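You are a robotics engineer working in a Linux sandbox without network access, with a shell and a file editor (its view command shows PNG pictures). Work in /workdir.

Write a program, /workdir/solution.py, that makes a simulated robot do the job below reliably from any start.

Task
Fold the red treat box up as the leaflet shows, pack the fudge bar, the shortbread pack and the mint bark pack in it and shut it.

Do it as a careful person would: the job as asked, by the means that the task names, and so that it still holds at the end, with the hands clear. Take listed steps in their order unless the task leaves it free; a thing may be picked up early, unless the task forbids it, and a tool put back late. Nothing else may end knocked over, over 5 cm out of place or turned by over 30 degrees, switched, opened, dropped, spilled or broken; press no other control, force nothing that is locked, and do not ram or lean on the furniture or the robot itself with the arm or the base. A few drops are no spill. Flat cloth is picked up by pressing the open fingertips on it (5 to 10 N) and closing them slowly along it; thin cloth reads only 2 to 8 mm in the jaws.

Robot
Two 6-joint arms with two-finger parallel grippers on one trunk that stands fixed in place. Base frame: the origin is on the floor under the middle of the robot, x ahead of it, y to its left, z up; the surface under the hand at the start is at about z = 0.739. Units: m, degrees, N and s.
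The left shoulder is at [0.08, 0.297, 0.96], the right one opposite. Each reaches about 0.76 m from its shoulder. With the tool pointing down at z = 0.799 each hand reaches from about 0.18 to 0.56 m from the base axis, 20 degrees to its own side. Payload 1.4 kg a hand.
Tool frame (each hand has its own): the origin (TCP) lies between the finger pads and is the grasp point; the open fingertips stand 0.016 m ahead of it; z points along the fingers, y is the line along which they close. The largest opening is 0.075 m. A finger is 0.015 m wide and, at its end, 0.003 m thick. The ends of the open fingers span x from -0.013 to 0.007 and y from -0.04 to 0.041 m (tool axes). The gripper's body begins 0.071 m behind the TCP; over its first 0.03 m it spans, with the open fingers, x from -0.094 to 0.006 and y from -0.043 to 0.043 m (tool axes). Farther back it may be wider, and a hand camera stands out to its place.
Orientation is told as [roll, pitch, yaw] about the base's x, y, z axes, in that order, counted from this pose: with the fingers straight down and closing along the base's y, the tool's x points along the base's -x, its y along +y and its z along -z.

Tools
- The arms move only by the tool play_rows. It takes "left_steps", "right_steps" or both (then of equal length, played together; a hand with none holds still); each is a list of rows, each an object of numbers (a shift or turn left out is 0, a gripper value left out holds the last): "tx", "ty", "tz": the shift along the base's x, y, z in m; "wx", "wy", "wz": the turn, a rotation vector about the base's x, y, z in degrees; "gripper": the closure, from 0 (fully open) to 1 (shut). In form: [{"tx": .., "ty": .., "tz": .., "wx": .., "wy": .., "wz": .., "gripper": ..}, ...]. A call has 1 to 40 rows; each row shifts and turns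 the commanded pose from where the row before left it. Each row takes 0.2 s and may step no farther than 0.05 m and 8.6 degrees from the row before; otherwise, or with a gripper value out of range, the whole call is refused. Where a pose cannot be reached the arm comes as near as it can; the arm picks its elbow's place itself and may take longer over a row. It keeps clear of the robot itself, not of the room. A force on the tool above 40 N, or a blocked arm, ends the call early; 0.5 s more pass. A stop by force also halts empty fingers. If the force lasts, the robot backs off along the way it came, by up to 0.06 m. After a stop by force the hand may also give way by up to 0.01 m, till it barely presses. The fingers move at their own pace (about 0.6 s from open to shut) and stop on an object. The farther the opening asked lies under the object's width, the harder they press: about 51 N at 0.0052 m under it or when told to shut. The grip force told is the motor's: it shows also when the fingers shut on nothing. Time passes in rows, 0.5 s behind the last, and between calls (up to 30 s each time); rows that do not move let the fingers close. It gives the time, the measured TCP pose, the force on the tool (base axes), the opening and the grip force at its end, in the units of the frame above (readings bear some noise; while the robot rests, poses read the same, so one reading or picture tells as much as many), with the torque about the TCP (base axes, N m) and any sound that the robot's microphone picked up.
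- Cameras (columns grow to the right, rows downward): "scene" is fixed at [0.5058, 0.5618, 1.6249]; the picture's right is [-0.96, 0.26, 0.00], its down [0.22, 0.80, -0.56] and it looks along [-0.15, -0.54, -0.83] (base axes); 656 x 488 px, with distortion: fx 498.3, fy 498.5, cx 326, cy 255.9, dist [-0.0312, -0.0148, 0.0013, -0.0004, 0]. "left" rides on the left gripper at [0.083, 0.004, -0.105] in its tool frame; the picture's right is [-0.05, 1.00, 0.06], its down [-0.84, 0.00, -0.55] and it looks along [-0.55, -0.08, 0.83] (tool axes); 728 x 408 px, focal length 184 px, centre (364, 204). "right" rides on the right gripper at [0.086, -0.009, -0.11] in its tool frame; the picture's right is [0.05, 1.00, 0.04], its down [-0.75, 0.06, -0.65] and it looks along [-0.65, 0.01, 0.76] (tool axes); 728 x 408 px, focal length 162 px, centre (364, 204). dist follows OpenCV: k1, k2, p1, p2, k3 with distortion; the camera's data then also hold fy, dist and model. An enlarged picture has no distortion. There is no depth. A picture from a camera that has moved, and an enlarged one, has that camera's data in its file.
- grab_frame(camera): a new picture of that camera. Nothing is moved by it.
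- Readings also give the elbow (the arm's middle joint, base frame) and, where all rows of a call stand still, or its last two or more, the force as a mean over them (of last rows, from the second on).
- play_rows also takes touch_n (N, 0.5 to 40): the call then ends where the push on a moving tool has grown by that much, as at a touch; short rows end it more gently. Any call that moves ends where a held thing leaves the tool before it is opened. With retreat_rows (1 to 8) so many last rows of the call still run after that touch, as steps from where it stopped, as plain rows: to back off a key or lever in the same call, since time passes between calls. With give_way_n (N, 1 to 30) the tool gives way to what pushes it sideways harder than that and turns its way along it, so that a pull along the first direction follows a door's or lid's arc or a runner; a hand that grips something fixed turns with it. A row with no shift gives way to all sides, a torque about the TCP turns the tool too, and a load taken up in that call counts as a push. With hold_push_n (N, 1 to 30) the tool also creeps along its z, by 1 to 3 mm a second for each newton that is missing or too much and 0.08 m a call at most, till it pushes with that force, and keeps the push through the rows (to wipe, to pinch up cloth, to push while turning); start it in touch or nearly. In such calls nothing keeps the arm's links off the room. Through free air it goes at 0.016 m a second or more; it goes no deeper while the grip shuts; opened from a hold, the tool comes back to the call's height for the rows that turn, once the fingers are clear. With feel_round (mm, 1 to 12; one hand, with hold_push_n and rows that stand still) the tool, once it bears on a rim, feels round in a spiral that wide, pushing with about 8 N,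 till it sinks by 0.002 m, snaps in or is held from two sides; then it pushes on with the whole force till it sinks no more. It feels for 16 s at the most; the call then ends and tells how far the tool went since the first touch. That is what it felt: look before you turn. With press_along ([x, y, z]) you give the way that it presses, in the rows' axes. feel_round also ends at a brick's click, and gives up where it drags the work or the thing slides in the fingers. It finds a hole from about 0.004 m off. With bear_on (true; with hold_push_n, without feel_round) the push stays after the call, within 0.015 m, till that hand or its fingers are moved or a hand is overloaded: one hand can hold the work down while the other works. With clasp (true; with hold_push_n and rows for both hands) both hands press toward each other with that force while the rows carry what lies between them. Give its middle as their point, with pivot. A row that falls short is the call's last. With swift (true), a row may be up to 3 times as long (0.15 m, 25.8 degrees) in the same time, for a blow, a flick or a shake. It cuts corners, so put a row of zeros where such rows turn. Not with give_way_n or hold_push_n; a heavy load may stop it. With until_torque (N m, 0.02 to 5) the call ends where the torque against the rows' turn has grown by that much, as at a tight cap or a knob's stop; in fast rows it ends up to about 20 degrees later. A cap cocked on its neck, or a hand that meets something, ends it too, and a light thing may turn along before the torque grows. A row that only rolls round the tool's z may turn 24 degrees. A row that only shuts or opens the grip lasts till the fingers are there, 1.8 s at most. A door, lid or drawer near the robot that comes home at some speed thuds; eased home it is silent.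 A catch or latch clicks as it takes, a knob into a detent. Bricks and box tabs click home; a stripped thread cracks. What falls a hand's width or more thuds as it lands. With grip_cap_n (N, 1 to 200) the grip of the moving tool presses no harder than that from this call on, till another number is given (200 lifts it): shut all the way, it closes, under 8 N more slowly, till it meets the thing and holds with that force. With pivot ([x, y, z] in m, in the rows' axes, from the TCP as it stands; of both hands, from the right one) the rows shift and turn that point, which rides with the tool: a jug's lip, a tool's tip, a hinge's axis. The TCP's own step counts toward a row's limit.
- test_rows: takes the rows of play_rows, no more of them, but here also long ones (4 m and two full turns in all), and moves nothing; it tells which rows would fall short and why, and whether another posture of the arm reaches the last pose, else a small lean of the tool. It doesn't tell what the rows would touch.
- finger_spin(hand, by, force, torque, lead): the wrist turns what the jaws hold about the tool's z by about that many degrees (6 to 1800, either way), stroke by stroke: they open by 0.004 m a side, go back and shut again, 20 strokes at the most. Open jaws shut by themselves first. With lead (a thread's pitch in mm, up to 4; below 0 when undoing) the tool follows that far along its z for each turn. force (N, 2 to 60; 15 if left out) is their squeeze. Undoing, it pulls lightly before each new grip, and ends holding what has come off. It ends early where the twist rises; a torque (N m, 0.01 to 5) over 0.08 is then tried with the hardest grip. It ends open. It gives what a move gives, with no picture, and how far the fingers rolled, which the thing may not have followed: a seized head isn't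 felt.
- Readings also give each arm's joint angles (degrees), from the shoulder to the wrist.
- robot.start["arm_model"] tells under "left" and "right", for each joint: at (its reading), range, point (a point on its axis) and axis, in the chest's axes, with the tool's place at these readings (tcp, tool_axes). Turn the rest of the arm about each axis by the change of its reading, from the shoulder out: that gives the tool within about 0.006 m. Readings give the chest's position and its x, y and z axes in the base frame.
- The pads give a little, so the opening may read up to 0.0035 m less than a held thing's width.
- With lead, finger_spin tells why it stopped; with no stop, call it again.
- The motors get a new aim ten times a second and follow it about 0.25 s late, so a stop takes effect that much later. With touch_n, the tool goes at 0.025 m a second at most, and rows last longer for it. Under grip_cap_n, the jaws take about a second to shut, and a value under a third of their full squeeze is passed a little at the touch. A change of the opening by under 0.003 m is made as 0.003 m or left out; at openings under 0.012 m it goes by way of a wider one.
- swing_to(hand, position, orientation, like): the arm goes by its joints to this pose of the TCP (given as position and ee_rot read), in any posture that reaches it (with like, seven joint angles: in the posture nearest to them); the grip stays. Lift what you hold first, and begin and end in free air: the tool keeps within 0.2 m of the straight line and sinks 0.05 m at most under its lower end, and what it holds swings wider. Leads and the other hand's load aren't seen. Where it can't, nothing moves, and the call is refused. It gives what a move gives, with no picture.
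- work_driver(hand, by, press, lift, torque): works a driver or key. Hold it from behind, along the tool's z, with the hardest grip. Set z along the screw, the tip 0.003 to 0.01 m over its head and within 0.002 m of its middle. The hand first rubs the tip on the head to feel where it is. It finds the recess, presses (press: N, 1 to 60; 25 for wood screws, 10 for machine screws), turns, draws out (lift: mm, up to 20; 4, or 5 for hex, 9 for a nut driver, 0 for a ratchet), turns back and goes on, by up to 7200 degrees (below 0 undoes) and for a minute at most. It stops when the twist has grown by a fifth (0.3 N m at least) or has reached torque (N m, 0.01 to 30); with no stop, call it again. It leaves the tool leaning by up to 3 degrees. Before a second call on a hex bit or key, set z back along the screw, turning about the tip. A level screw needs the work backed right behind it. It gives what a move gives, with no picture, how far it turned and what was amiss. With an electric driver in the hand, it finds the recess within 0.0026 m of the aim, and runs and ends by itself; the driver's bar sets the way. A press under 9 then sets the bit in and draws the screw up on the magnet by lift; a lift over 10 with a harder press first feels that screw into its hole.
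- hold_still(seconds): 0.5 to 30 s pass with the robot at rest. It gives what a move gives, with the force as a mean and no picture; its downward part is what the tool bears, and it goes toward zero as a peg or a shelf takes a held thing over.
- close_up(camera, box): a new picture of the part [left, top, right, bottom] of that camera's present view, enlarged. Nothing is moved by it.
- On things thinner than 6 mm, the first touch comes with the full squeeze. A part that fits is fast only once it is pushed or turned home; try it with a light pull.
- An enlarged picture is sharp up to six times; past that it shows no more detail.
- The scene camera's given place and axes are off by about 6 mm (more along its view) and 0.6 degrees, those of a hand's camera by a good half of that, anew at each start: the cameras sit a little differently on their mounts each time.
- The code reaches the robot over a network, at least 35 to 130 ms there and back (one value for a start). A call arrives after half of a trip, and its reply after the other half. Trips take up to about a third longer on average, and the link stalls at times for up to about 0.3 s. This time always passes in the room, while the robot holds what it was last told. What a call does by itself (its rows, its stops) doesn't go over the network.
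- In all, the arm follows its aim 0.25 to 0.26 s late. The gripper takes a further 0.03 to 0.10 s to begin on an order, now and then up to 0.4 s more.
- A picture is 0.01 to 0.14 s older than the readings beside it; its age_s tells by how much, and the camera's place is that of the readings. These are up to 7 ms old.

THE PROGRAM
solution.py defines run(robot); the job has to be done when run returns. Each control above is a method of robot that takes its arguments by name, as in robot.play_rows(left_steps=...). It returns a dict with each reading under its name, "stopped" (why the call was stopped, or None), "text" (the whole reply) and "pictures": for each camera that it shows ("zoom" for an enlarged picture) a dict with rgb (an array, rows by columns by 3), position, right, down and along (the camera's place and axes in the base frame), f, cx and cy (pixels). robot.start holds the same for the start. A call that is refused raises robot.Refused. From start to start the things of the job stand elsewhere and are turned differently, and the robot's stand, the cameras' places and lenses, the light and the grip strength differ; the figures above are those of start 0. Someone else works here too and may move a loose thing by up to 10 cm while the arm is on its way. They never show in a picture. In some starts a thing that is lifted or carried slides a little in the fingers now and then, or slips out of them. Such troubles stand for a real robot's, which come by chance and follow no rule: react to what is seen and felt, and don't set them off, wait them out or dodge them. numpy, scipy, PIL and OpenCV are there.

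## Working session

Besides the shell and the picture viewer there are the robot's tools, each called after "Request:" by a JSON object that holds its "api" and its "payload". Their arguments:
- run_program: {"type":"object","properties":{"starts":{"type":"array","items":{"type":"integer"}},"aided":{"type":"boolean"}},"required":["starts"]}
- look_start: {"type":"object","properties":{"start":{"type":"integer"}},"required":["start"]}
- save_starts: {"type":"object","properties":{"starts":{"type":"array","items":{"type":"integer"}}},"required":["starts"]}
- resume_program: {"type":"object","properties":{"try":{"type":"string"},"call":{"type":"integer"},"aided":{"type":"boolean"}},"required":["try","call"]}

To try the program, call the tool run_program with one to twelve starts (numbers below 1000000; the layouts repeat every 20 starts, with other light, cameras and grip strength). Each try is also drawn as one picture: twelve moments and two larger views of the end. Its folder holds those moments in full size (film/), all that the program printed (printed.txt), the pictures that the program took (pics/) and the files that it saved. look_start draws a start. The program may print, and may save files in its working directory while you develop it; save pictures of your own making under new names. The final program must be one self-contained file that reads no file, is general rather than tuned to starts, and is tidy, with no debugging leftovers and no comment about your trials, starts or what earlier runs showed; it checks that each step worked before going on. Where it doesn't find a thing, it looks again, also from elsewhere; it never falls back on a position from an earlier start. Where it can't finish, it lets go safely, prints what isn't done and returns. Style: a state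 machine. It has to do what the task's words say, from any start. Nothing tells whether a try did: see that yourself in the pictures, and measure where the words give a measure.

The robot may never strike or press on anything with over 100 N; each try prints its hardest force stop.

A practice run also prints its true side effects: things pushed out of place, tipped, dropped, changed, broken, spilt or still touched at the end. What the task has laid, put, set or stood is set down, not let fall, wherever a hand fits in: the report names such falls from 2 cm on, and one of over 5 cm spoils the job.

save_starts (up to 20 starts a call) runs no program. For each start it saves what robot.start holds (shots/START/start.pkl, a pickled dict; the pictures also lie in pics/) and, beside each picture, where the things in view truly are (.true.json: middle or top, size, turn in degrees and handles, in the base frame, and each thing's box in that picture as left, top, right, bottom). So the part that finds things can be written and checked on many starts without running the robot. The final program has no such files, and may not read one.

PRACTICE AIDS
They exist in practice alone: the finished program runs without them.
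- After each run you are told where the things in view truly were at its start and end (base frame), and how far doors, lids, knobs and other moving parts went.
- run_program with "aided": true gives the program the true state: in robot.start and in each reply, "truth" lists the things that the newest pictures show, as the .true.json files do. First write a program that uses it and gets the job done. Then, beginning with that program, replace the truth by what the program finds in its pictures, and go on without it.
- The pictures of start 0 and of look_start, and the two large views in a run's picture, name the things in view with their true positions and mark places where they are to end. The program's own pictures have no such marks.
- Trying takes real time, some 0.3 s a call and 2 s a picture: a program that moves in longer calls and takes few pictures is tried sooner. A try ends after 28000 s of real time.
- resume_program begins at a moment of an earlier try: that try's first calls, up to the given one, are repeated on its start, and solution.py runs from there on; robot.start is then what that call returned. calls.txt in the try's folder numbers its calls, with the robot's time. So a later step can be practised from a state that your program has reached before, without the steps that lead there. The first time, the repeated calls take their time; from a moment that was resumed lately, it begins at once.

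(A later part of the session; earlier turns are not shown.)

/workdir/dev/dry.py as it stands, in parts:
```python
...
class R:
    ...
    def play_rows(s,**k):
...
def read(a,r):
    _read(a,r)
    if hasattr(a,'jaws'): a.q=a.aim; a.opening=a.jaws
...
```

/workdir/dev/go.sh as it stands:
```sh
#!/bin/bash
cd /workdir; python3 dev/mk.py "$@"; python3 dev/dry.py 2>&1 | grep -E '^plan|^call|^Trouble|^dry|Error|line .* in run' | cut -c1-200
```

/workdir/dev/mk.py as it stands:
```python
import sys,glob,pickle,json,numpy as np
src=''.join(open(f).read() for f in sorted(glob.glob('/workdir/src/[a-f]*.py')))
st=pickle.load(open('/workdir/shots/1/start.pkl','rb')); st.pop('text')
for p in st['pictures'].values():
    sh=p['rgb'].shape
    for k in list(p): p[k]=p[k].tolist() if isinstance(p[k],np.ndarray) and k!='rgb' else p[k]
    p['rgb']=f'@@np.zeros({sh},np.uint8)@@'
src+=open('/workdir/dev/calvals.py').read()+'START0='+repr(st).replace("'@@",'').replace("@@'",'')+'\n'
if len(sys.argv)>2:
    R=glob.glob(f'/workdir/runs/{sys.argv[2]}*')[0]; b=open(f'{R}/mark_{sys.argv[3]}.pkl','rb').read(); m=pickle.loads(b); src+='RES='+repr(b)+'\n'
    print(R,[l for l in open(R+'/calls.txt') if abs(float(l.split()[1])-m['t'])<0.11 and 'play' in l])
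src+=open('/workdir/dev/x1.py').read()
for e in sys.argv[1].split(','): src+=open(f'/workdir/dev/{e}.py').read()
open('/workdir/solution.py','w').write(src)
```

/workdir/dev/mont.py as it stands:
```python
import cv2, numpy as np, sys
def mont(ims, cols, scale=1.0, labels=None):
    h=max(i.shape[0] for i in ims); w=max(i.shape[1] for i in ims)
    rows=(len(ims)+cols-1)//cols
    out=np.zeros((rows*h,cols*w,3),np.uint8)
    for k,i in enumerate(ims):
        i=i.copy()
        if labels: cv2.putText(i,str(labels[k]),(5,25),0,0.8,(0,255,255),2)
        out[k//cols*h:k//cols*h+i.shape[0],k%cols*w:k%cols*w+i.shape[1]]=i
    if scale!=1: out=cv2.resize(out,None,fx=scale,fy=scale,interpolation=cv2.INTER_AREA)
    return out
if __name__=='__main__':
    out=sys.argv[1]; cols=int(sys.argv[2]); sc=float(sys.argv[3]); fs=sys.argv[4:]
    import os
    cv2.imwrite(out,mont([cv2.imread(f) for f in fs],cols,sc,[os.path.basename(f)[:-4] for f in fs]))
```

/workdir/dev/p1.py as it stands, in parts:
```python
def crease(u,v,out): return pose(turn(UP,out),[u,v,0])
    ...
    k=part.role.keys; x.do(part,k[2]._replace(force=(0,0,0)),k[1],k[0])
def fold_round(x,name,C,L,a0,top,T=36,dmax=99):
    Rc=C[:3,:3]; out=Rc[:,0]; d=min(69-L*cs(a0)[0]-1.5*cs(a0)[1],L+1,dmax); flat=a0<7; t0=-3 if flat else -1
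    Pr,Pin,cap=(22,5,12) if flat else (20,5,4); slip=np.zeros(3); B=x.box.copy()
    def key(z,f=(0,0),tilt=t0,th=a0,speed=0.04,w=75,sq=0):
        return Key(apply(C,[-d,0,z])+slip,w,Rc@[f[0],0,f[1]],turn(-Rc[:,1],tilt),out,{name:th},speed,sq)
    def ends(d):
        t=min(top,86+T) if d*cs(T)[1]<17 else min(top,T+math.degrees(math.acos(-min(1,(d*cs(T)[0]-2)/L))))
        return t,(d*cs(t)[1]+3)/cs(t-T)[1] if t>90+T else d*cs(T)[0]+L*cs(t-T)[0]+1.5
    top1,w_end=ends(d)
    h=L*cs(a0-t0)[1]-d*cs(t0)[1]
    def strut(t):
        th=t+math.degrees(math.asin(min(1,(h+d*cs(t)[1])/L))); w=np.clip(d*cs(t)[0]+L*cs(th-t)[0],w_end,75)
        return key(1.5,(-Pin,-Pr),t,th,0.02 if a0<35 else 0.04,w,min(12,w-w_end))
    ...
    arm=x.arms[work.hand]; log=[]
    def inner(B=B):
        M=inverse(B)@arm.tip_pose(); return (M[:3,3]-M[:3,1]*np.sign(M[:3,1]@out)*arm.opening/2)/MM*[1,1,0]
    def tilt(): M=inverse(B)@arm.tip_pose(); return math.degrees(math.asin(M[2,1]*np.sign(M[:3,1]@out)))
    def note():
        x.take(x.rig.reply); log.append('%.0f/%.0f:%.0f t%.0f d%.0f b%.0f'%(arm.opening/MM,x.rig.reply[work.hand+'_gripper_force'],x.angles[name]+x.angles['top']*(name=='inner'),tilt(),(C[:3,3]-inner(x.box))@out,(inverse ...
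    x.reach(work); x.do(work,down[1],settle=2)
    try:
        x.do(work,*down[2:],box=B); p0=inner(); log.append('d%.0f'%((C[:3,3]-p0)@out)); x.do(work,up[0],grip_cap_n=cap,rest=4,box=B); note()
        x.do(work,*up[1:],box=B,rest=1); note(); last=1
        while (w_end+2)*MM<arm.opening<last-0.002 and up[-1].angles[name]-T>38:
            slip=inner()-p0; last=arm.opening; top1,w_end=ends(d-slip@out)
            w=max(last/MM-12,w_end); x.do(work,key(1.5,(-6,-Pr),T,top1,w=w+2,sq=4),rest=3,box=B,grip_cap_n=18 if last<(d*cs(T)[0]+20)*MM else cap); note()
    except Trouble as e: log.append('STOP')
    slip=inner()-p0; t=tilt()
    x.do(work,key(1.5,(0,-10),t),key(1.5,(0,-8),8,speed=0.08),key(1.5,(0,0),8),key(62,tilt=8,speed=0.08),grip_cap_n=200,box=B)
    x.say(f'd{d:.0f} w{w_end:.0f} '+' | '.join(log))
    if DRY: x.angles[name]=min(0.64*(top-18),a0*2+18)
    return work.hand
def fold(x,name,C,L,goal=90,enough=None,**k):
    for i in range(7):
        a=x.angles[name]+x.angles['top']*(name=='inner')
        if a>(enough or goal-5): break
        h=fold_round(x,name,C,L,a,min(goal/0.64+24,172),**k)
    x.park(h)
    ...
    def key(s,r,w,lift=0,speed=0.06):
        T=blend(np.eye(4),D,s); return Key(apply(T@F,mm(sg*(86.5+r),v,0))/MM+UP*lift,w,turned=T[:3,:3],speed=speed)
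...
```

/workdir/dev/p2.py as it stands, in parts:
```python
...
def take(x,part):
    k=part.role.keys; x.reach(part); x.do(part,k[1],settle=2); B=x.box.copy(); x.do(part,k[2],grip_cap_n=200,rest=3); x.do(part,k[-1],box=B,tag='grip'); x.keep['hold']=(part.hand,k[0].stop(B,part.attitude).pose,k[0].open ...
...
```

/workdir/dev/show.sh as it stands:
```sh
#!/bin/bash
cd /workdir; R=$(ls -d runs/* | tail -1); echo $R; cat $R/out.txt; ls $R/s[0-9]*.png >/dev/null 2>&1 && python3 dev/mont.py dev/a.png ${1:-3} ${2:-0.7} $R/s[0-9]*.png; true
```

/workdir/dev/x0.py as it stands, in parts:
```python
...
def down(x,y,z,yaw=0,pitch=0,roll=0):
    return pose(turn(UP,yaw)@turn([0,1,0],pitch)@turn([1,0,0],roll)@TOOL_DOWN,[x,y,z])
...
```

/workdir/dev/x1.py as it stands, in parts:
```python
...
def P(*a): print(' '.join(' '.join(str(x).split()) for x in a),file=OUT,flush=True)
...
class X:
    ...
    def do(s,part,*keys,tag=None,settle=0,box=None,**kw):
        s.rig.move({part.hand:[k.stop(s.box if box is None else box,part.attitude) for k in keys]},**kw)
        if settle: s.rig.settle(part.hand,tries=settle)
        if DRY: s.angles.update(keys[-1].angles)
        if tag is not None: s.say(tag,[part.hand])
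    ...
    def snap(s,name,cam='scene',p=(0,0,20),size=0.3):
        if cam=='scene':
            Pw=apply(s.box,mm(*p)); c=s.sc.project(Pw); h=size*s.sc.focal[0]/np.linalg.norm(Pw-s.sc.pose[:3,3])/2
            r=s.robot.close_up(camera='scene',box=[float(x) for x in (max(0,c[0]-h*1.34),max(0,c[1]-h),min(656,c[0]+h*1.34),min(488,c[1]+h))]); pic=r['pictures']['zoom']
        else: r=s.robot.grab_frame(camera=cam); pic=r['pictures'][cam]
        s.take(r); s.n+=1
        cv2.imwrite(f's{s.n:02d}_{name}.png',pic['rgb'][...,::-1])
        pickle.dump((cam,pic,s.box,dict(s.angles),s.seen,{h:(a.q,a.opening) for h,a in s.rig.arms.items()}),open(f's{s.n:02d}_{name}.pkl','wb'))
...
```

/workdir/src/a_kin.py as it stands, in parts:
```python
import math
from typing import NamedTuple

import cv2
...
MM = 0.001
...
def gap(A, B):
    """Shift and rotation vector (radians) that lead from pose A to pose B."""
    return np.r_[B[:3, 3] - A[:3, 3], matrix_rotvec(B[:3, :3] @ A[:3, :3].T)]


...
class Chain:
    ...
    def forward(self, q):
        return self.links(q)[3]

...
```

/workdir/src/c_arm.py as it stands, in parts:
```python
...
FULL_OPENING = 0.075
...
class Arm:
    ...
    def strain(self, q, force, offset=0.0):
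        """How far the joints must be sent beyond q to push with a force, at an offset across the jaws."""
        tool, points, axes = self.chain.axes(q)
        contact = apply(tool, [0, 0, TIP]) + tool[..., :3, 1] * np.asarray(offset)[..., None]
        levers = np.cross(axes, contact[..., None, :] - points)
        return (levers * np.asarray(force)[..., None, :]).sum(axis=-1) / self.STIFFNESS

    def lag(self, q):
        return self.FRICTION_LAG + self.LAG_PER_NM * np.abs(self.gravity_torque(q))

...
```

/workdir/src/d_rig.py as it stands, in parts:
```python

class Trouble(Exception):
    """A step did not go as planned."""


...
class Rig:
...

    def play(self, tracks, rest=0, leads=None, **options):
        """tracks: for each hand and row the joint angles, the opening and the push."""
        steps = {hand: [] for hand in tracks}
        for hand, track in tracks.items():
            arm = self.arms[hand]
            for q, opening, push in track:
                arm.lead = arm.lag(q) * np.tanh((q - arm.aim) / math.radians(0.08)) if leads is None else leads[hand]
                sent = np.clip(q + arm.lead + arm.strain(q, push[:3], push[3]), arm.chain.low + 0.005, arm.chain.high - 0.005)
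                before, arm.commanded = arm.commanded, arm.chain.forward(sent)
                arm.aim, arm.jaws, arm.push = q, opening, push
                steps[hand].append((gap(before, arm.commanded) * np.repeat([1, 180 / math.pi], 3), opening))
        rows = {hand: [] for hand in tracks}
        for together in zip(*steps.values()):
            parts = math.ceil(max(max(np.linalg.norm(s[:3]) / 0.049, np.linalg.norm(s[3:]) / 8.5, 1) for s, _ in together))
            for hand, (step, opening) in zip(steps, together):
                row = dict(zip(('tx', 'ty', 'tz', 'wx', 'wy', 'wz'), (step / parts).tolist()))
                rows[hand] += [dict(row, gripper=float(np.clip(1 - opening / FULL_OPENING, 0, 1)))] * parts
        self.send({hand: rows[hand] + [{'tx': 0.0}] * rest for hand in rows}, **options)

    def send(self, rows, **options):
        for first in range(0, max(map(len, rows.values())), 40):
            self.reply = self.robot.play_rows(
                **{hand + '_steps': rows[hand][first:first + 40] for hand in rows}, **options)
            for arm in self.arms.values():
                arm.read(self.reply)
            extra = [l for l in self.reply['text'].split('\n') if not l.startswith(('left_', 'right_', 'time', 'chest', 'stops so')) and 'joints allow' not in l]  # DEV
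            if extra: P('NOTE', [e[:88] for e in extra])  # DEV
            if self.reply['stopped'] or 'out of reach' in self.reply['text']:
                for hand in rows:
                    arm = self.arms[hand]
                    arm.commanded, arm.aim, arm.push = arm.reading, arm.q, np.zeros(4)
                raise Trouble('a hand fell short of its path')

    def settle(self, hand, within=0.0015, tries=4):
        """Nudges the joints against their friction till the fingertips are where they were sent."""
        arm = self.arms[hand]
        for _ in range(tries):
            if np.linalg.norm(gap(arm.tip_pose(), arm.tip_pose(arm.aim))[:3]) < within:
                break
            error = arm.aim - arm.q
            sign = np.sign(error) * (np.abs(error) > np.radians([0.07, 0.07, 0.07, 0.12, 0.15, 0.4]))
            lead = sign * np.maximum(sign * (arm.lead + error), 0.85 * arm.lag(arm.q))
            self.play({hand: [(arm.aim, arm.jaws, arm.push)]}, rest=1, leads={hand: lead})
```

Request:
{"api": "resume_program", "payload": {"try": "043_start1", "call": 131, "aided": true}}

```text
start 1: the program ran to its end; ended at 335 s after 28 calls; force stops 1, the hardest at 40 N; side effects: none; picture: runs/044_start1/film.png
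truly, at the start (base frame, m): red treat box middle [0.365, 0.037, 0.74], turned -179.0 degrees; fudge bar middle [0.206, 0.441, 0.749], turned -117.0 degrees; red treat box inside top [0.365, 0.035, 0.742], turned -179.0 degrees; shortbread pack middle [0.525, 0.138, 0.748], turned -92.0 degrees; mint bark pack middle [0.586, -0.322, 0.748], turned 9.0 degrees; red treat box wall top middle [0.363, 0.181, 0.74], turned to -0.0 degrees (shut 90.0, open 0.0); red treat box front wall middle [0.363, 0.153, 0.74], turned to -0.0 degrees (shut 90.0, open 0.0); red treat box inner wall middle [0.362, 0.208, 0.74], turned to 0.0 degrees (shut 90.0, open 0.0); red treat box right front ear middle [0.252, 0.153, 0.74], turned to -0.0 degrees (shut 90.0, open 0.0); red treat box left front ear middle [0.474, 0.156, 0.74], turned to -0.0 degrees (shut 90.0, open 0.0); red treat box right back ear middle [0.255, -0.081, 0.74], turned to 0.0 degrees (shut 90.0, open 0.0); red treat box right side middle [0.253, 0.035, 0.74], turned to 0.0 degrees (shut 90.0, open 0.0); red treat box back wall middle [0.366, -0.08, 0.74], turned to -0.0 degrees (shut 90.0, open 0.0); red treat box left side middle [0.476, 0.038, 0.74], turned to 0.0 degrees (shut 90.0, open 0.0); red treat box right lid wing middle [0.267, -0.195, 0.74], turned to 0.0 degrees (shut 90.0, open 0.0); red treat box lid middle [0.368, -0.191, 0.74], turned to 0.0 degrees (shut 90.0, open 0.0)
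truly, at the end (base frame, m): red treat box middle [0.417, 0.007, 0.74], turned 178.0 degrees; fudge bar middle [0.206, 0.441, 0.749], turned -117.0 degrees; red treat box inside top [0.417, 0.005, 0.742], turned 178.0 degrees; shortbread pack middle [0.547, 0.138, 0.748], turned -97.0 degrees; mint bark pack middle [0.586, -0.322, 0.748], turned 9.0 degrees; red treat box left lid wing middle [0.507, -0.226, 0.752], turned to 38.3 degrees (shut 90.0, open 0.0); red treat box lid middle [0.41, -0.22, 0.74], turned to 0.0 degrees (shut 90.0, open 0.0); red treat box left back ear middle [0.508, -0.111, 0.764], turned to -15.4 degrees (shut 90.0, open 0.0); red treat box lid flap middle [0.406, -0.327, 0.74], turned to 0.3 degrees (shut 90.0, open 0.0); red treat box back wall middle [0.413, -0.109, 0.74], turned to -0.1 degrees (shut 90.0, open 0.0); red treat box right lid wing middle [0.309, -0.22, 0.74], turned to 0.1 degrees (shut 90.0, open 0.0); red treat box right back ear middle [0.323, -0.106, 0.764], turned to 0.9 degrees (shut 90.0, open 0.0); red treat box left side middle [0.505, 0.004, 0.765], turned to 86.7 degrees (shut 90.0, open 0.0); red treat box right side middle [0.326, 0.01, 0.765], turned to 80.5 degrees (shut 90.0, open 0.0); spray bottle middle [0.709, -0.453, 0.874], turned -158.0 degrees; red treat box left front ear middle [0.514, 0.121, 0.764], turned to -10.6 degrees (shut 90.0, open 0.0)
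truly, parts that move: red treat box wall top turns from 90 (shut) to 0 (open) degrees: -0 at the start, -0 to -0 on the way, -0 at the end; red treat box front wall turns from 90 (shut) to 0 (open) degrees: -0 at the start, -0 to 0.2 on the way, 0 at the end; red treat box inner wall turns from 90 (shut) to 0 (open) degrees: 0 at the start, 0 to 0 on the way, -0 at the end; red treat box right front ear turns from 90 (shut) to 0 (open) degrees: -0 at the start, -12.9 to 0.9 on the way, 0.9 at the end; red treat box left front ear turns from 90 (shut) to 0 (open) degrees: -0 at the start, -37.2 to -0 on the way, -10.6 at the end; red treat box right back ear turns from 90 (shut) to 0 (open) degrees: 0 at the start, -13 to 0.9 on the way, 0.9 at the end; red treat box right side turns from 90 (shut) to 0 (open) degrees: 0 at the start, 0 to 142.4 on the way, 80.5 at the end; red treat box back wall turns from 90 (shut) to 0 (open) degrees: -0 at the start, -0.2 to 0.1 on the way, -0.1 at the end
```

```bash
cd /workdir && dev/show.sh 3 0.7
```

```text
runs/044_start1
plan 0.0s right at(-54 240 2) z(0 0 -100) x(0 -100 0) -0.0;
d28 w27 d34 | 68/10:1 t-2 d32 b1 | 46/0:10 t38 d35 b0 box(430 4 180) front ear-=-8 side+=81 side-=87 back ear-=-16 wing-=10
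NOTE ['stopped in row 21 (right hand): the held thing left the tool; the commanded pose is now ']
d29 w28 d34 | 67/12:12 t-1 d31 b-0 | STOP box(427 6 179) wing-=27
NOTE ['stopped in row 3 (right hand): the force on the tool passed its limit at 40 N (the readi']
TROUBLE a hand fell short of its path
at L(157 -489 183) e(-5 -1 -7) F(0 -1 0) R(-97 239 16) e(0 0 0) F(1 0 5) o42.2/0N box(417 7 178) front ear-=-11 side+=80 side-=87 back ear-=-15 wing-=38
```

```bash
cd /workdir && python3 - <<'E'
s=open('dev/p1.py').read()
s=s.replace("        x.do(work,*up[1:],box=B,rest=1); note(); last=1\n","""        if STEP:
            for t in np.linspace(t0,T,14): x.do(work,strut(t),box=B,rest=1); x.take(x.rig.reply); log.append('%.1f/%.0f:%.0f'%(arm.opening/MM,x.rig.reply[work.hand+'_gripper_force'],x.angles[name]))
        else: x.do(work,*up[1:],box=B,rest=1)
        note(); last=1
""")
s=s.replace("x.do(work,key(1.5,(0,-10),t),key(1.5,(0,-8),8,speed=0.08),key(1.5,(0,0),8),","w=arm.opening/MM; x.do(work,key(1.5,(0,0),t,w=w),key(4,(0,0),t,w=w+3),key(5,tilt=8,speed=0.04),")
s=s.replace("def fold_round","STEP=False\ndef fold_round")
s=s.replace("Pr,Pin,cap=(22,5,12) if flat else (20,5,4)","Pr,Pin,cap=(22,5,CAPS[0]) if flat else (20,5,CAPS[1])").replace("STEP=False","STEP=False; CAPS=(12,4)")
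open('dev/p1.py','w').write(s)
E
cat > dev/e12.py <<'E'
STEP=True; CAPS=(10,5)
def main(x):
    x.snap('wing',p=(0,230,20))
    fold(x,'wing-',crease(-82.2,240,180),40.6,goal=100,enough=84); x.snap('wing',p=(0,230,20))
    fold(x,'flap',crease(0,313.8,90),40.2,goal=100,enough=84); x.snap('flap',p=(0,230,20))
E
dev/go.sh p1,p2,e12 043 sides
```

```text
/workdir/runs/043_start1 ['131 279.6 s play_rows\n']
dry ok
plan 0.0s right at(-54 240 2) z(0 0 -100) x(0 -100 0) -0.0;
plan 0.0s right at(0 285 2) z(-17 0 -98) x(98 0 -17) -0.6;
```

Request:
{"api": "resume_program", "payload": {"try": "043_start1", "call": 131, "aided": true}}

```text
start 1: the program ran to its end; ended at 620 s after 222 calls; force stops 0; side effects: none; picture: runs/045_start1/film.png
truly, at the start (base frame, m): red treat box middle [0.365, 0.037, 0.74], turned -179.0 degrees; fudge bar middle [0.206, 0.441, 0.749], turned -117.0 degrees; red treat box inside top [0.365, 0.035, 0.742], turned -179.0 degrees; shortbread pack middle [0.525, 0.138, 0.748], turned -92.0 degrees; mint bark pack middle [0.586, -0.322, 0.748], turned 9.0 degrees; red treat box wall top middle [0.363, 0.181, 0.74], turned to -0.0 degrees (shut 90.0, open 0.0); red treat box front wall middle [0.363, 0.153, 0.74], turned to -0.0 degrees (shut 90.0, open 0.0); red treat box inner wall middle [0.362, 0.208, 0.74], turned to 0.0 degrees (shut 90.0, open 0.0); red treat box right front ear middle [0.252, 0.153, 0.74], turned to -0.0 degrees (shut 90.0, open 0.0); red treat box left front ear middle [0.474, 0.156, 0.74], turned to -0.0 degrees (shut 90.0, open 0.0); red treat box right back ear middle [0.255, -0.081, 0.74], turned to 0.0 degrees (shut 90.0, open 0.0); red treat box right side middle [0.253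, 0.035, 0.74], turned to 0.0 degrees (shut 90.0, open 0.0); red treat box back wall middle [0.366, -0.08, 0.74], turned to -0.0 degrees (shut 90.0, open 0.0); red treat box left side middle [0.476, 0.038, 0.74], turned to 0.0 degrees (shut 90.0, open 0.0); red treat box right lid wing middle [0.267, -0.195, 0.74], turned to 0.0 degrees (shut 90.0, open 0.0); red treat box lid middle [0.368, -0.191, 0.74], turned to 0.0 degrees (shut 90.0, open 0.0)
truly, at the end (base frame, m): red treat box middle [0.417, 0.023, 0.74], turned 179.0 degrees; fudge bar middle [0.206, 0.441, 0.749], turned -117.0 degrees; red treat box inside top [0.417, 0.021, 0.742], turned 179.0 degrees; shortbread pack middle [0.545, 0.138, 0.748], turned -97.0 degrees; mint bark pack middle [0.586, -0.322, 0.748], turned 9.0 degrees; red treat box lid flap middle [0.41, -0.289, 0.76], turned to 92.8 degrees (shut 90.0, open 0.0); red treat box right lid wing middle [0.31, -0.205, 0.74], turned to 0.3 degrees (shut 90.0, open 0.0); red treat box lid middle [0.412, -0.204, 0.74], turned to 0.0 degrees (shut 90.0, open 0.0); red treat box left lid wing middle [0.512, -0.21, 0.744], turned to 10.6 degrees (shut 90.0, open 0.0); spray bottle middle [0.709, -0.453, 0.874], turned -158.0 degrees; red treat box inner wall middle [0.421, 0.195, 0.74], turned to -0.0 degrees (shut 90.0, open 0.0); red treat box right front ear middle [0.329, 0.143, 0.764], turned to 0.8 degrees (shut 90.0, open 0.0); red treat box right back ear middle [0.324, -0.091, 0.764], turned to 0.8 degrees (shut 90.0, open 0.0); red treat box wall top middle [0.42, 0.167, 0.74], turned to -0.0 degrees (shut 90.0, open 0.0); red treat box back wall middle [0.414, -0.093, 0.74], turned to -0.0 degrees (shut 90.0, open 0.0); red treat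 box front wall middle [0.419, 0.139, 0.74], turned to 0.0 degrees (shut 90.0, open 0.0)
truly, parts that move: red treat box wall top turns from 90 (shut) to 0 (open) degrees: -0 at the start, -0 to -0 on the way, -0 at the end; red treat box front wall turns from 90 (shut) to 0 (open) degrees: -0 at the start, -0 to -0 on the way, 0 at the end; red treat box inner wall turns from 90 (shut) to 0 (open) degrees: 0 at the start, 0 to 0 on the way, -0 at the end; red treat box right front ear turns from 90 (shut) to 0 (open) degrees: -0 at the start, -0 to 0.9 on the way, 0.8 at the end; red treat box left front ear turns from 90 (shut) to 0 (open) degrees: -0 at the start, -10.6 to -0 on the way, -10.6 at the end; red treat box right back ear turns from 90 (shut) to 0 (open) degrees: 0 at the start, 0 to 0.9 on the way, 0.8 at the end; red treat box right side turns from 90 (shut) to 0 (open) degrees: 0 at the start, 0 to 81.1 on the way, 80.4 at the end; red treat box back wall turns from 90 (shut) to 0 (open) degrees: -0 at the start, -0.2 to -0 on the way, -0 at the end
```

```bash
cd /workdir && dev/show.sh 3 0.7
```

```text
runs/045_start1
plan 0.0s right at(-54 240 2) z(0 0 -100) x(0 -100 0) -0.0;
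d28 w27 d37 | 67/12:1 t-3 d30 b-0 | 66.9/12:1 | 66.9/12:6 | 66.4/10:11 | 66.0/8:16 | 64.0/13:21 | 63.6/10:26 | 62.7/6:31 | 54.1/0:11 | 53.9/0:11 | 50.2/0:11 | 50.2/0:11 | 50.2/0:11 | 46.2/0:11 | 46.0/0:11 | 46/0:11 t38 d29 b-1 box(426 4 179) front ear-=-8 side+=81 side-=87 back ear-=-16 wing-=11
d29 w18 d36 | 72/4:13 t-1 d36 b-0 | 72.2/5:13 | 68.6/14:19 | 64.9/12:24 | 57.9/7:27 | 57.2/4:31 | 53.9/5:34 | 53.5/2:38 | 51.7/0:16 | 50.4/0:16 | 50.2/0:16 | 46.4/0:16 | 46.2/0:16 | 42.5/0:16 | 42.2/0:16 | 42/0:16 t39 d19 b-3 | 28/0:16 t38 d19 b-3 | 15/0:16 t38 d21 b-3 box(424 3 179) wing-=16
NOTE ['stopped in row 3 (right hand): the held thing left the tool; the commanded pose is now t']
d30 w16 d39 | 73/7:17 t-2 d38 b-1 | 73.0/7:17 | 72.4/4:23 | 68.2/11:29 | 63.6/8:33 | 62.7/3:39 | 59.8/8:44 | 53.2/4:46 | 50.2/6:48 | 49.5/2:53 | 48.2/0:42 | 45.3/2:43 | 42.2/5:44 | 41.8/3:48 | STOP box(420 3 179) front ear-=-10 wing-=22
d31 w25 d39 | 63/5:0 t-1 d31 b-1 | 63.1/4:-0 | 55.7/0:3 | 55.4/0:8 | 52.1/0:10 | 51.9/0:10 | 51.9/0:10 | 48.4/0:10 | 48.4/0:10 | 44.7/0:10 | 44.4/0:10 | 40.7/0:10 | 40.7/0:10 | 36.5/0:10 | 32.6/0:10 | 33/0:10 t37 d36 b0 | 24/0:10 t38 d36 b0 box(421 3 179) wing-=10
d29 w25 d34 | 66/4:0 t-1 d32 b1 | 66.0/4:0 | 57.2/0:4 | 57.2/0:9 | 56.1/0:9 | 55.2/0:9 | 55.0/0:9 | 51.5/0:9 | 51.5/0:9 | 51.5/0:9 | 49.7/0:9 | 48.0/0:9 | 46.2/0:9 | 46.0/0:9 | 42.0/0:9 | 42/0:9 t37 d36 b1 | 30/0:9 t38 d37 b1 | 21/0:9 t38 d36 b2 box(423 2 -180)
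d29 w28 d36 | 74/6:11 t-2 d39 b1 | 74.1/6:11 | 73.7/5:16 | 70.0/12:21 | 66.0/11:26 | 62.9/6:31 | 59.4/7:35 | 58.7/4:40 | 55.7/6:43 | 51.5/4:45 | 48.2/6:47 | 47.5/2:51 | 47.1/0:55 | 44.2/2:56 | 42.2/0:27 | 42/0:27 t39 d11 b-4 box(419 3 178) wing-=27
d32 w27 d38 | 61/5:0 t-1 d34 b0 | 60.9/6:0 | 56.3/0:4 | 52.8/0:10 | 52.8/0:11 | 51.7/0:11 | 48.4/0:11 | 48.2/0:11 | 44.4/0:11 | 44.4/0:11 | 40.7/0:11 | 36.7/0:11 | 35.0/0:11 | 30.8/0:11 | 26.8/0:11 | 27/0:11 t38 d38 b0 | 27/0:11 t38 d38 b0 box(420 4 179) wing-=11
plan 0.0s right at(0 285 2) z(0 0 -100) x(100 0 0) -0.0;
d29 w28 d27 | 65/12:1 t-2 d27 b-0 | 64.9/10:1 | 64.9/10:6 | 64.7/9:10 | 64.2/7:15 | 63.8/10:20 | 63.1/8:25 | 62.3/8:31 | 61.4/9:36 | 60.5/9:41 | 59.4/9:46 | 58.1/9:51 | 56.8/7:55 | 55.2/6:60 | 53.5/8:65 | 54/8:65 t38 d29 b-0 box(420 17 179) flap=32
d34 w15 d33 | 66/5:33 t0 d34 b0 | 65.8/5:33 | 62.3/7:40 | 58.5/6:46 | 54.1/4:56 | 49.5/0:67 | 46.2/0:74 | 46.0/0:77 | 42.2/0:84 | 38.5/0:92 | 34.8/0:100 | 30.8/0:107 | 23.8/0:119 | 16.9/0:138 | 15.8/0:141 | 16/0:141 t37 d30 b-2 box(420 20 179) flap=79
d41 w13 d40 | 45/0:79 t0 d40 b-0 | 37.6/13:93 | 36.5/4:104 | 36.3/2:104 | 33.0/5:128 | 28.6/2:143 | 28.6/1:140 | 28.4/0:138 | 28.2/0:136 | 24.9/0:143 | 24.6/0:142 | 24.4/0:141 | 24.4/0:140 | 22.9/0:142 | 21.3/0:144 | 21/0:144 t37 d41 b-0 | 10/0:166 t37 d41 b-2 box(417 23 179) flap=93
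```

```bash
cd /workdir
python3 - <<'E'
s=open('dev/p1.py').read()
s=s.replace("""        if STEP:
            for t in np.linspace(t0,T,14): x.do(work,strut(t),box=B,rest=1); x.take(x.rig.reply); log.append('%.1f/%.0f:%.0f'%(arm.opening/MM,x.rig.reply[work.hand+'_gripper_force'],x.angles[name]))
        else: x.do(work,*up[1:],box=B,rest=1)
        note(); last=1
""","""        ks=[strut(t) for t in np.linspace(t0,T,10)]; dt=(T-t0)/9
        ks=[k._replace(speed=math.radians(dt)*0.12/max(dt/(7 if a0<45 else 20),(j.opening-k.opening)/1.5*(a0<45))) for j,k in zip(ks,ks[1:])]
        for i in (0,3,6): x.do(work,*ks[i:i+3],box=B); note() if a0<45 or i==6 else 0
        last=1
""")
s=s.replace("x.do(work,*down[2:],box=B); p0=inner(); log.append('d%.0f'%((C[:3,3]-p0)@out));","""log.append('%.0f'%((C[:3,3]-inner())@out))
        for k in down[2:]: x.do(work,k,box=B); log[-1]+=',%.0f'%((C[:3,3]-inner())@out)
        p0=inner();""")
s=s.replace("key(5,tilt=8,speed=0.04),","key(5,tilt=8,speed=0.04),")
open('dev/p1.py','w').write(s)
E
cat > dev/e12.py <<'E'
CAPS=(12,10)
def main(x):
    x.snap('wing',p=(0,230,20))
    fold(x,'wing-',crease(-82.2,240,180),40.6,goal=100,enough=88)
    fold(x,'wing+',crease(82.2,240,0),40.6,goal=100,enough=88); x.snap('flap',p=(0,230,20))
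E
sed -i 's/for i in range(7):/for i in range(5):/' dev/p1.py
dev/go.sh p1,p2,e12 043 sides
```

```text
/workdir/runs/043_start1 ['131 279.6 s play_rows\n']
dry ok
plan 0.0s right at(-54 240 2) z(0 0 -100) x(0 -100 0) -0.0;
plan 0.0s right at(54 240 2) z(0 0 -100) x(0 -100 0) -0.0;
```

Request:
{"api": "resume_program", "payload": {"try": "043_start1", "call": 131, "aided": true}}

```text
start 1: the program ran to its end; ended at 340 s after 28 calls; force stops 0; side effects: treat box left dust is still touched; picture: runs/046_start1/film.png
truly, at the start (base frame, m): red treat box middle [0.365, 0.037, 0.74], turned -179.0 degrees; fudge bar middle [0.206, 0.441, 0.749], turned -117.0 degrees; red treat box inside top [0.365, 0.035, 0.742], turned -179.0 degrees; shortbread pack middle [0.525, 0.138, 0.748], turned -92.0 degrees; mint bark pack middle [0.586, -0.322, 0.748], turned 9.0 degrees; red treat box wall top middle [0.363, 0.181, 0.74], turned to -0.0 degrees (shut 90.0, open 0.0); red treat box front wall middle [0.363, 0.153, 0.74], turned to -0.0 degrees (shut 90.0, open 0.0); red treat box inner wall middle [0.362, 0.208, 0.74], turned to 0.0 degrees (shut 90.0, open 0.0); red treat box right front ear middle [0.252, 0.153, 0.74], turned to -0.0 degrees (shut 90.0, open 0.0); red treat box left front ear middle [0.474, 0.156, 0.74], turned to -0.0 degrees (shut 90.0, open 0.0); red treat box right back ear middle [0.255, -0.081, 0.74], turned to 0.0 degrees (shut 90.0, open 0.0); red treat box right side middle [0.253, 0.035, 0.74], turned to 0.0 degrees (shut 90.0, open 0.0); red treat box back wall middle [0.366, -0.08, 0.74], turned to -0.0 degrees (shut 90.0, open 0.0); red treat box left side middle [0.476, 0.038, 0.74], turned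 to 0.0 degrees (shut 90.0, open 0.0); red treat box right lid wing middle [0.267, -0.195, 0.74], turned to 0.0 degrees (shut 90.0, open 0.0); red treat box lid middle [0.368, -0.191, 0.74], turned to 0.0 degrees (shut 90.0, open 0.0)
truly, at the end (base frame, m): red treat box middle [0.414, 0.002, 0.74], turned 180.0 degrees; fudge bar middle [0.206, 0.441, 0.749], turned -117.0 degrees; red treat box inside top [0.414, 0.001, 0.742], turned 180.0 degrees; shortbread pack middle [0.545, 0.138, 0.748], turned -97.0 degrees; mint bark pack middle [0.586, -0.322, 0.748], turned 9.0 degrees; red treat box left lid wing middle [0.5, -0.229, 0.758], turned to 72.8 degrees (shut 90.0, open 0.0); red treat box lid middle [0.412, -0.225, 0.74], turned to 0.0 degrees (shut 90.0, open 0.0); red treat box left back ear middle [0.509, -0.113, 0.764], turned to -15.5 degrees (shut 90.0, open 0.0); red treat box lid flap middle [0.412, -0.331, 0.74], turned to 0.1 degrees (shut 90.0, open 0.0); red treat box back wall middle [0.413, -0.114, 0.74], turned to -0.1 degrees (shut 90.0, open 0.0); red treat box right lid wing middle [0.311, -0.227, 0.74], turned to 0.1 degrees (shut 90.0, open 0.0); red treat box right back ear middle [0.323, -0.113, 0.764], turned to 0.9 degrees (shut 90.0, open 0.0); red treat box left side middle [0.502, 0.001, 0.765], turned to 86.6 degrees (shut 90.0, open 0.0); red treat box right side middle [0.324, 0.003, 0.765], turned to 80.7 degrees (shut 90.0, open 0.0); spray bottle middle [0.709, -0.453, 0.874], turned -158.0 degrees; red treat box left front ear middle [0.509, 0.118, 0.764], turned to -10.5 degrees (shut 90.0, open 0.0)
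truly, parts that move: red treat box wall top turns from 90 (shut) to 0 (open) degrees: -0 at the start, -0 to -0 on the way, -0 at the end; red treat box front wall turns from 90 (shut) to 0 (open) degrees: -0 at the start, -0 to -0 on the way, -0 at the end; red treat box inner wall turns from 90 (shut) to 0 (open) degrees: 0 at the start, 0 to 0 on the way, -0 at the end; red treat box right front ear turns from 90 (shut) to 0 (open) degrees: -0 at the start, -0 to 0.9 on the way, 0.9 at the end; red treat box left front ear turns from 90 (shut) to 0 (open) degrees: -0 at the start, -10.5 to -0 on the way, -10.5 at the end; red treat box right back ear turns from 90 (shut) to 0 (open) degrees: 0 at the start, 0 to 0.9 on the way, 0.9 at the end; red treat box right side turns from 90 (shut) to 0 (open) degrees: 0 at the start, 0 to 81.1 on the way, 80.7 at the end; red treat box back wall turns from 90 (shut) to 0 (open) degrees: -0 at the start, -0.1 to -0 on the way, -0.1 at the end
```

```bash
cd /workdir && dev/show.sh 3 0.7
```

```text
runs/046_start1
plan 0.0s right at(-54 240 2) z(0 0 -100) x(0 -100 0) -0.0;
d28 w27 32,32,33,35 | 67/12:1 t-3 d30 b0 | 65/12:23 t11 d32 b0 | 59/8:46 t24 d32 b0 | 46/0:22 t39 d25 b-1 box(426 4 179) front ear-=-8 side+=81 side-=87 back ear-=-16 wing-=22
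NOTE ['stopped in row 2 (right hand): the held thing left the tool; the commanded pose is now t']
TROUBLE a hand fell short of its path
at L(146 -496 182) e(-3 0 -8) F(0 0 0) R(-94 237 19) e(0 0 0) F(1 0 2) o27.1/8N box(414 2 179) front ear-=-10 side+=81 side-=87 back ear-=-16 wing-=73
```

```bash
cd /workdir && grep -h "left the tool" -r runs/046*/ --include=*.txt | head -3 | cut -c1-300; python3 - <<'E'
s=open('src/d_rig.py').read()
a=s.index("    def play("); b=s.index("    def settle(")
s=s[:a]+'''    def play(self, tracks, rest=0, leads=None, **options):
        """tracks: for each hand and row the joint angles, the opening and the push."""
        rows = [{} for _ in next(iter(tracks.values()))]
        for hand, track in tracks.items():
            arm = self.arms[hand]
            for row, (q, opening, push) in zip(rows, track):
                arm.lead = arm.lag(q) * np.tanh((q - arm.aim) / math.radians(0.08)) if leads is None else leads[hand]
                sent = np.clip(q + arm.lead + arm.strain(q, push[:3], push[3]), arm.chain.low + 0.005, arm.chain.high - 0.005)
                arm.aim, arm.jaws, arm.push = q, opening, push
                row[hand] = arm.chain.forward(sent), opening
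                LOG.append((hand, 'row', q, sent, push))  # DEV
        self.send(rows + rows[-1:] * rest, **options)
        for hand in tracks: LOG.append((hand, 'end', self.arms[hand].q, rest, leads is not None))  # DEV

    def send(self, rows, carrying=False, **options):
        """rows: for each row and hand the pose to command and the opening."""
        while rows:
            steps, reached = {hand: [] for hand in rows[0]}, []
            before = {hand: self.arms[hand].commanded for hand in steps}
            for row in rows:
                ways = {hand: gap(before[hand], row[hand][0]) * np.repeat([1, 180 / math.pi], 3) for hand in row}
                parts = math.ceil(max(max(np.linalg.norm(w[:3]) / 0.049, np.linalg.norm(w[3:]) / 8.5, 1) for w in ways.values()))
                if len(reached) + parts > 40:
                    break
                reached += [len(set(reached))] * parts
                for hand, (before[hand], opening) in row.items():
                    step = dict(zip(('tx', 'ty', 'tz', 'wx', 'wy', 'wz'), (ways[hand] / parts).tolist()))
                    steps[hand] += [dict(step, gripper=float(np.clip(1 - opening / FULL_OPENING, 0, 1)))] * parts
            self.reply = self.robot.play_rows(**{hand + '_steps': steps[hand] for hand in steps}, **options)
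            text = self.reply['text']
            extra = [l for l in text.split('\\n') if not l.startswith(('left_', 'right_', 'time', 'chest', 'stops so')) and 'joints allow' not in l]  # DEV
            if extra: P('NOTE', [e[:70] for e in extra])  # DEV
            cut = self.reply['stopped'] or 'out of reach' in text
            for hand, arm in self.arms.items():
                arm.read(self.reply)
                if hand in steps:
                    arm.commanded = arm.reading if cut else before[hand]
            if not cut:
                rows = rows[reached[-1] + 1:]
            elif 'left the tool' in text and not carrying:
                row = re.search(r'stopped in row (\\d+)', text)
                rows = rows[reached[min(int(row[1]), len(reached)) - 1 if row else -1]:]
            else:
                for hand in steps:
                    self.arms[hand].aim, self.arms[hand].push = self.arms[hand].q, np.zeros(4)
                raise Trouble('a hand fell short of its path')

'''+s[b:]
s=s.replace("class Trouble(","LOG = []  # DEV\n\n\nclass Trouble(")
open('src/d_rig.py','w').write(s)
s=open('src/a_kin.py').read().replace("import math\n","import math\nimport re\n"); open('src/a_kin.py','w').write(s)
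s=open('dev/x1.py').read()
s+="    pickle.dump(LOG,open('log.pkl','wb'))\n"
open('dev/x1.py','w').write(s)
s=open('dev/p1.py').read()
a=s.index("        log.append('%.0f'%((C"); b=s.index("        last=1\n")
s=s[:a]+'''        log.append('%.0f'%((C[:3,3]-inner())@out)); x.do(work,*down[2:4],box=B); p0=inner(); log[-1]+=',%.0f'%((C[:3,3]-p0)@out)
        x.do(work,up[0]._replace(force=down[3].force),grip_cap_n=cap,rest=4,box=B); x.do(work,up[0],box=B); note()
        ks=[strut(t) for t in np.linspace(t0,T,10)]; dt=(T-t0)/9; secs=np.array([dt/12+j.opening-k.opening for j,k in zip(ks,ks[1:])]); secs=np.maximum(1,np.floor(secs/secs.sum()*(43 if a0<30 else 20)))*0.2
        x.do(work,*[k._replace(speed=math.radians(dt)*0.12/s_) for k,s_ in zip(ks[1:],secs)],box=B); note()
'''+s[b:]
s=s.replace("(22,5,CAPS[0]) if flat else (20,5,CAPS[1])","(22,8,CAPS[0]) if flat else (21,7,CAPS[1])")
open('dev/p1.py','w').write(s)
E
sed -i 's/CAPS=(12,10)/CAPS=(9,10)/' dev/e12.py; dev/go.sh p1,p2,e12 043 sides
```

```text
NOTE ['stopped in row 2 (right hand): the held thing left the tool; the commanded pose is now t']
/workdir/runs/043_start1 ['131 279.6 s play_rows\n']
dry ok
plan 0.0s right at(-54 240 2) z(0 0 -100) x(0 -100 0) -0.0;
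plan 0.0s right at(54 240 2) z(0 0 -100) x(0 -100 0) -0.0;
```

Request:
{"api": "resume_program", "payload": {"try": "043_start1", "call": 131, "aided": true}}

```text
start 1: the program ran to its end; ended at 506 s after 91 calls; force stops 0; side effects: none; picture: runs/047_start1/film.png
truly, at the start (base frame, m): red treat box middle [0.365, 0.037, 0.74], turned -179.0 degrees; fudge bar middle [0.206, 0.441, 0.749], turned -117.0 degrees; red treat box inside top [0.365, 0.035, 0.742], turned -179.0 degrees; shortbread pack middle [0.525, 0.138, 0.748], turned -92.0 degrees; mint bark pack middle [0.586, -0.322, 0.748], turned 9.0 degrees; red treat box wall top middle [0.363, 0.181, 0.74], turned to -0.0 degrees (shut 90.0, open 0.0); red treat box front wall middle [0.363, 0.153, 0.74], turned to -0.0 degrees (shut 90.0, open 0.0); red treat box inner wall middle [0.362, 0.208, 0.74], turned to 0.0 degrees (shut 90.0, open 0.0); red treat box right front ear middle [0.252, 0.153, 0.74], turned to -0.0 degrees (shut 90.0, open 0.0); red treat box left front ear middle [0.474, 0.156, 0.74], turned to -0.0 degrees (shut 90.0, open 0.0); red treat box right back ear middle [0.255, -0.081, 0.74], turned to 0.0 degrees (shut 90.0, open 0.0); red treat box right side middle [0.253, 0.035, 0.74], turned to 0.0 degrees (shut 90.0, open 0.0); red treat box back wall middle [0.366, -0.08, 0.74], turned to -0.0 degrees (shut 90.0, open 0.0); red treat box left side middle [0.476, 0.038, 0.74], turned to 0.0 degrees (shut 90.0, open 0.0); red treat box right lid wing middle [0.267, -0.195, 0.74], turned to 0.0 degrees (shut 90.0, open 0.0); red treat box lid middle [0.368, -0.191, 0.74], turned to 0.0 degrees (shut 90.0, open 0.0)
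truly, at the end (base frame, m): red treat box middle [0.432, 0.01, 0.74], turned -178.0 degrees; fudge bar middle [0.206, 0.441, 0.749], turned -117.0 degrees; red treat box inside top [0.432, 0.008, 0.742], turned -178.0 degrees; shortbread pack middle [0.545, 0.138, 0.748], turned -97.0 degrees; mint bark pack middle [0.586, -0.322, 0.748], turned 9.0 degrees; red treat box lid flap middle [0.446, -0.324, 0.74], turned to 0.3 degrees (shut 90.0, open 0.0); red treat box right lid wing middle [0.344, -0.225, 0.751], turned to 35.9 degrees (shut 90.0, open 0.0); red treat box lid middle [0.441, -0.217, 0.74], turned to 0.0 degrees (shut 90.0, open 0.0); red treat box left lid wing middle [0.522, -0.217, 0.759], turned to 94.3 degrees (shut 90.0, open 0.0); spray bottle middle [0.709, -0.453, 0.874], turned -158.0 degrees; red treat box right back ear middle [0.347, -0.109, 0.764], turned to 0.9 degrees (shut 90.0, open 0.0); red treat box inner wall middle [0.425, 0.181, 0.74], turned to -0.0 degrees (shut 90.0, open 0.0); red treat box back wall middle [0.437, -0.106, 0.74], turned to -0.0 degrees (shut 90.0, open 0.0); red treat box right front ear middle [0.337, 0.124, 0.764], turned to 0.9 degrees (shut 90.0, open 0.0); red treat box wall top middle [0.426, 0.154, 0.74], turned to -0.0 degrees (shut 90.0, open 0.0); red treat box left back ear middle [0.532, -0.101, 0.764], turned to -15.5 degrees (shut 90.0, open 0.0)
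truly, parts that move: red treat box wall top turns from 90 (shut) to 0 (open) degrees: -0 at the start, -0 to -0 on the way, -0 at the end; red treat box front wall turns from 90 (shut) to 0 (open) degrees: -0 at the start, -0 to -0 on the way, 0 at the end; red treat box inner wall turns from 90 (shut) to 0 (open) degrees: 0 at the start, 0 to 0 on the way, -0 at the end; red treat box right front ear turns from 90 (shut) to 0 (open) degrees: -0 at the start, -0 to 0.9 on the way, 0.9 at the end; red treat box left front ear turns from 90 (shut) to 0 (open) degrees: -0 at the start, -10.3 to -0 on the way, -10.3 at the end; red treat box right back ear turns from 90 (shut) to 0 (open) degrees: 0 at the start, 0 to 0.9 on the way, 0.9 at the end; red treat box right side turns from 90 (shut) to 0 (open) degrees: 0 at the start, 0 to 81.1 on the way, 80.6 at the end; red treat box back wall turns from 90 (shut) to 0 (open) degrees: -0 at the start, -0.1 to -0 on the way, -0 at the end
```

```bash
cd /workdir && dev/show.sh 3 0.7
```

```text
runs/047_start1
plan 0.0s right at(-54 240 2) z(0 0 -100) x(0 -100 0) -0.0;
d28 w27 31,32 | 67/8:1 t-3 d32 b1 | 45/0:9 t38 d36 b0 box(427 3 179) front ear-=-8 side+=81 side-=87 back ear-=-16 wing-=9
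d29 w27 33,32 | 70/12:10 t-1 d36 b-0 | 44/0:28 t40 d14 b-5 box(422 5 178) wing-=28
d32 w12 37,36 | 71/10:29 t-2 d40 b-0 | 26/0:130 t37 d43 b0 | 11/0:158 t40 d38 b-1 box(419 7 177) front ear-=-10 wing-=85
d42 w14 52,47 | 48/6:91 t-2 d53 b0 | 20/0:156 t37 d56 b-0 | 12/0:166 t39 d54 b0 box(419 7 177) wing-=95
plan 0.1s right at(54 240 2) z(0 0 -100) x(0 100 0) -0.0;
d28 w27 27,20 | 62/11:0 t-2 d22 b0 | 45/0:0 t38 d25 b1 box(420 7 178)
plan 0.0s right at(54 240 2) z(0 0 -100) x(0 100 0) -0.0;
d28 w27 25,21 | 63/12:1 t-1 d23 b0 | 46/0:3 t38 d26 b1 box(420 6 178) wing+=3
d28 w27 30,22 | 65/12:4 t-2 d26 b0 | 44/0:6 t37 d25 b0 box(421 6 178) wing+=6
NOTE ['stopped in row 38 (right hand): the held thing left the tool; the comm']
d28 w27 28,21 | 63/11:7 t-2 d24 b0 | 42/0:23 t40 d1 b-4 box(428 9 -179) wing+=22
d31 w18 33,26 | 65/11:24 t1 d28 b0 | 35/9:66 t41 d3 b-3 | 29/15:70 t41 d1 b-3 | 29/15:70 t41 d1 b-3 box(432 10 -178) wing+=36
```

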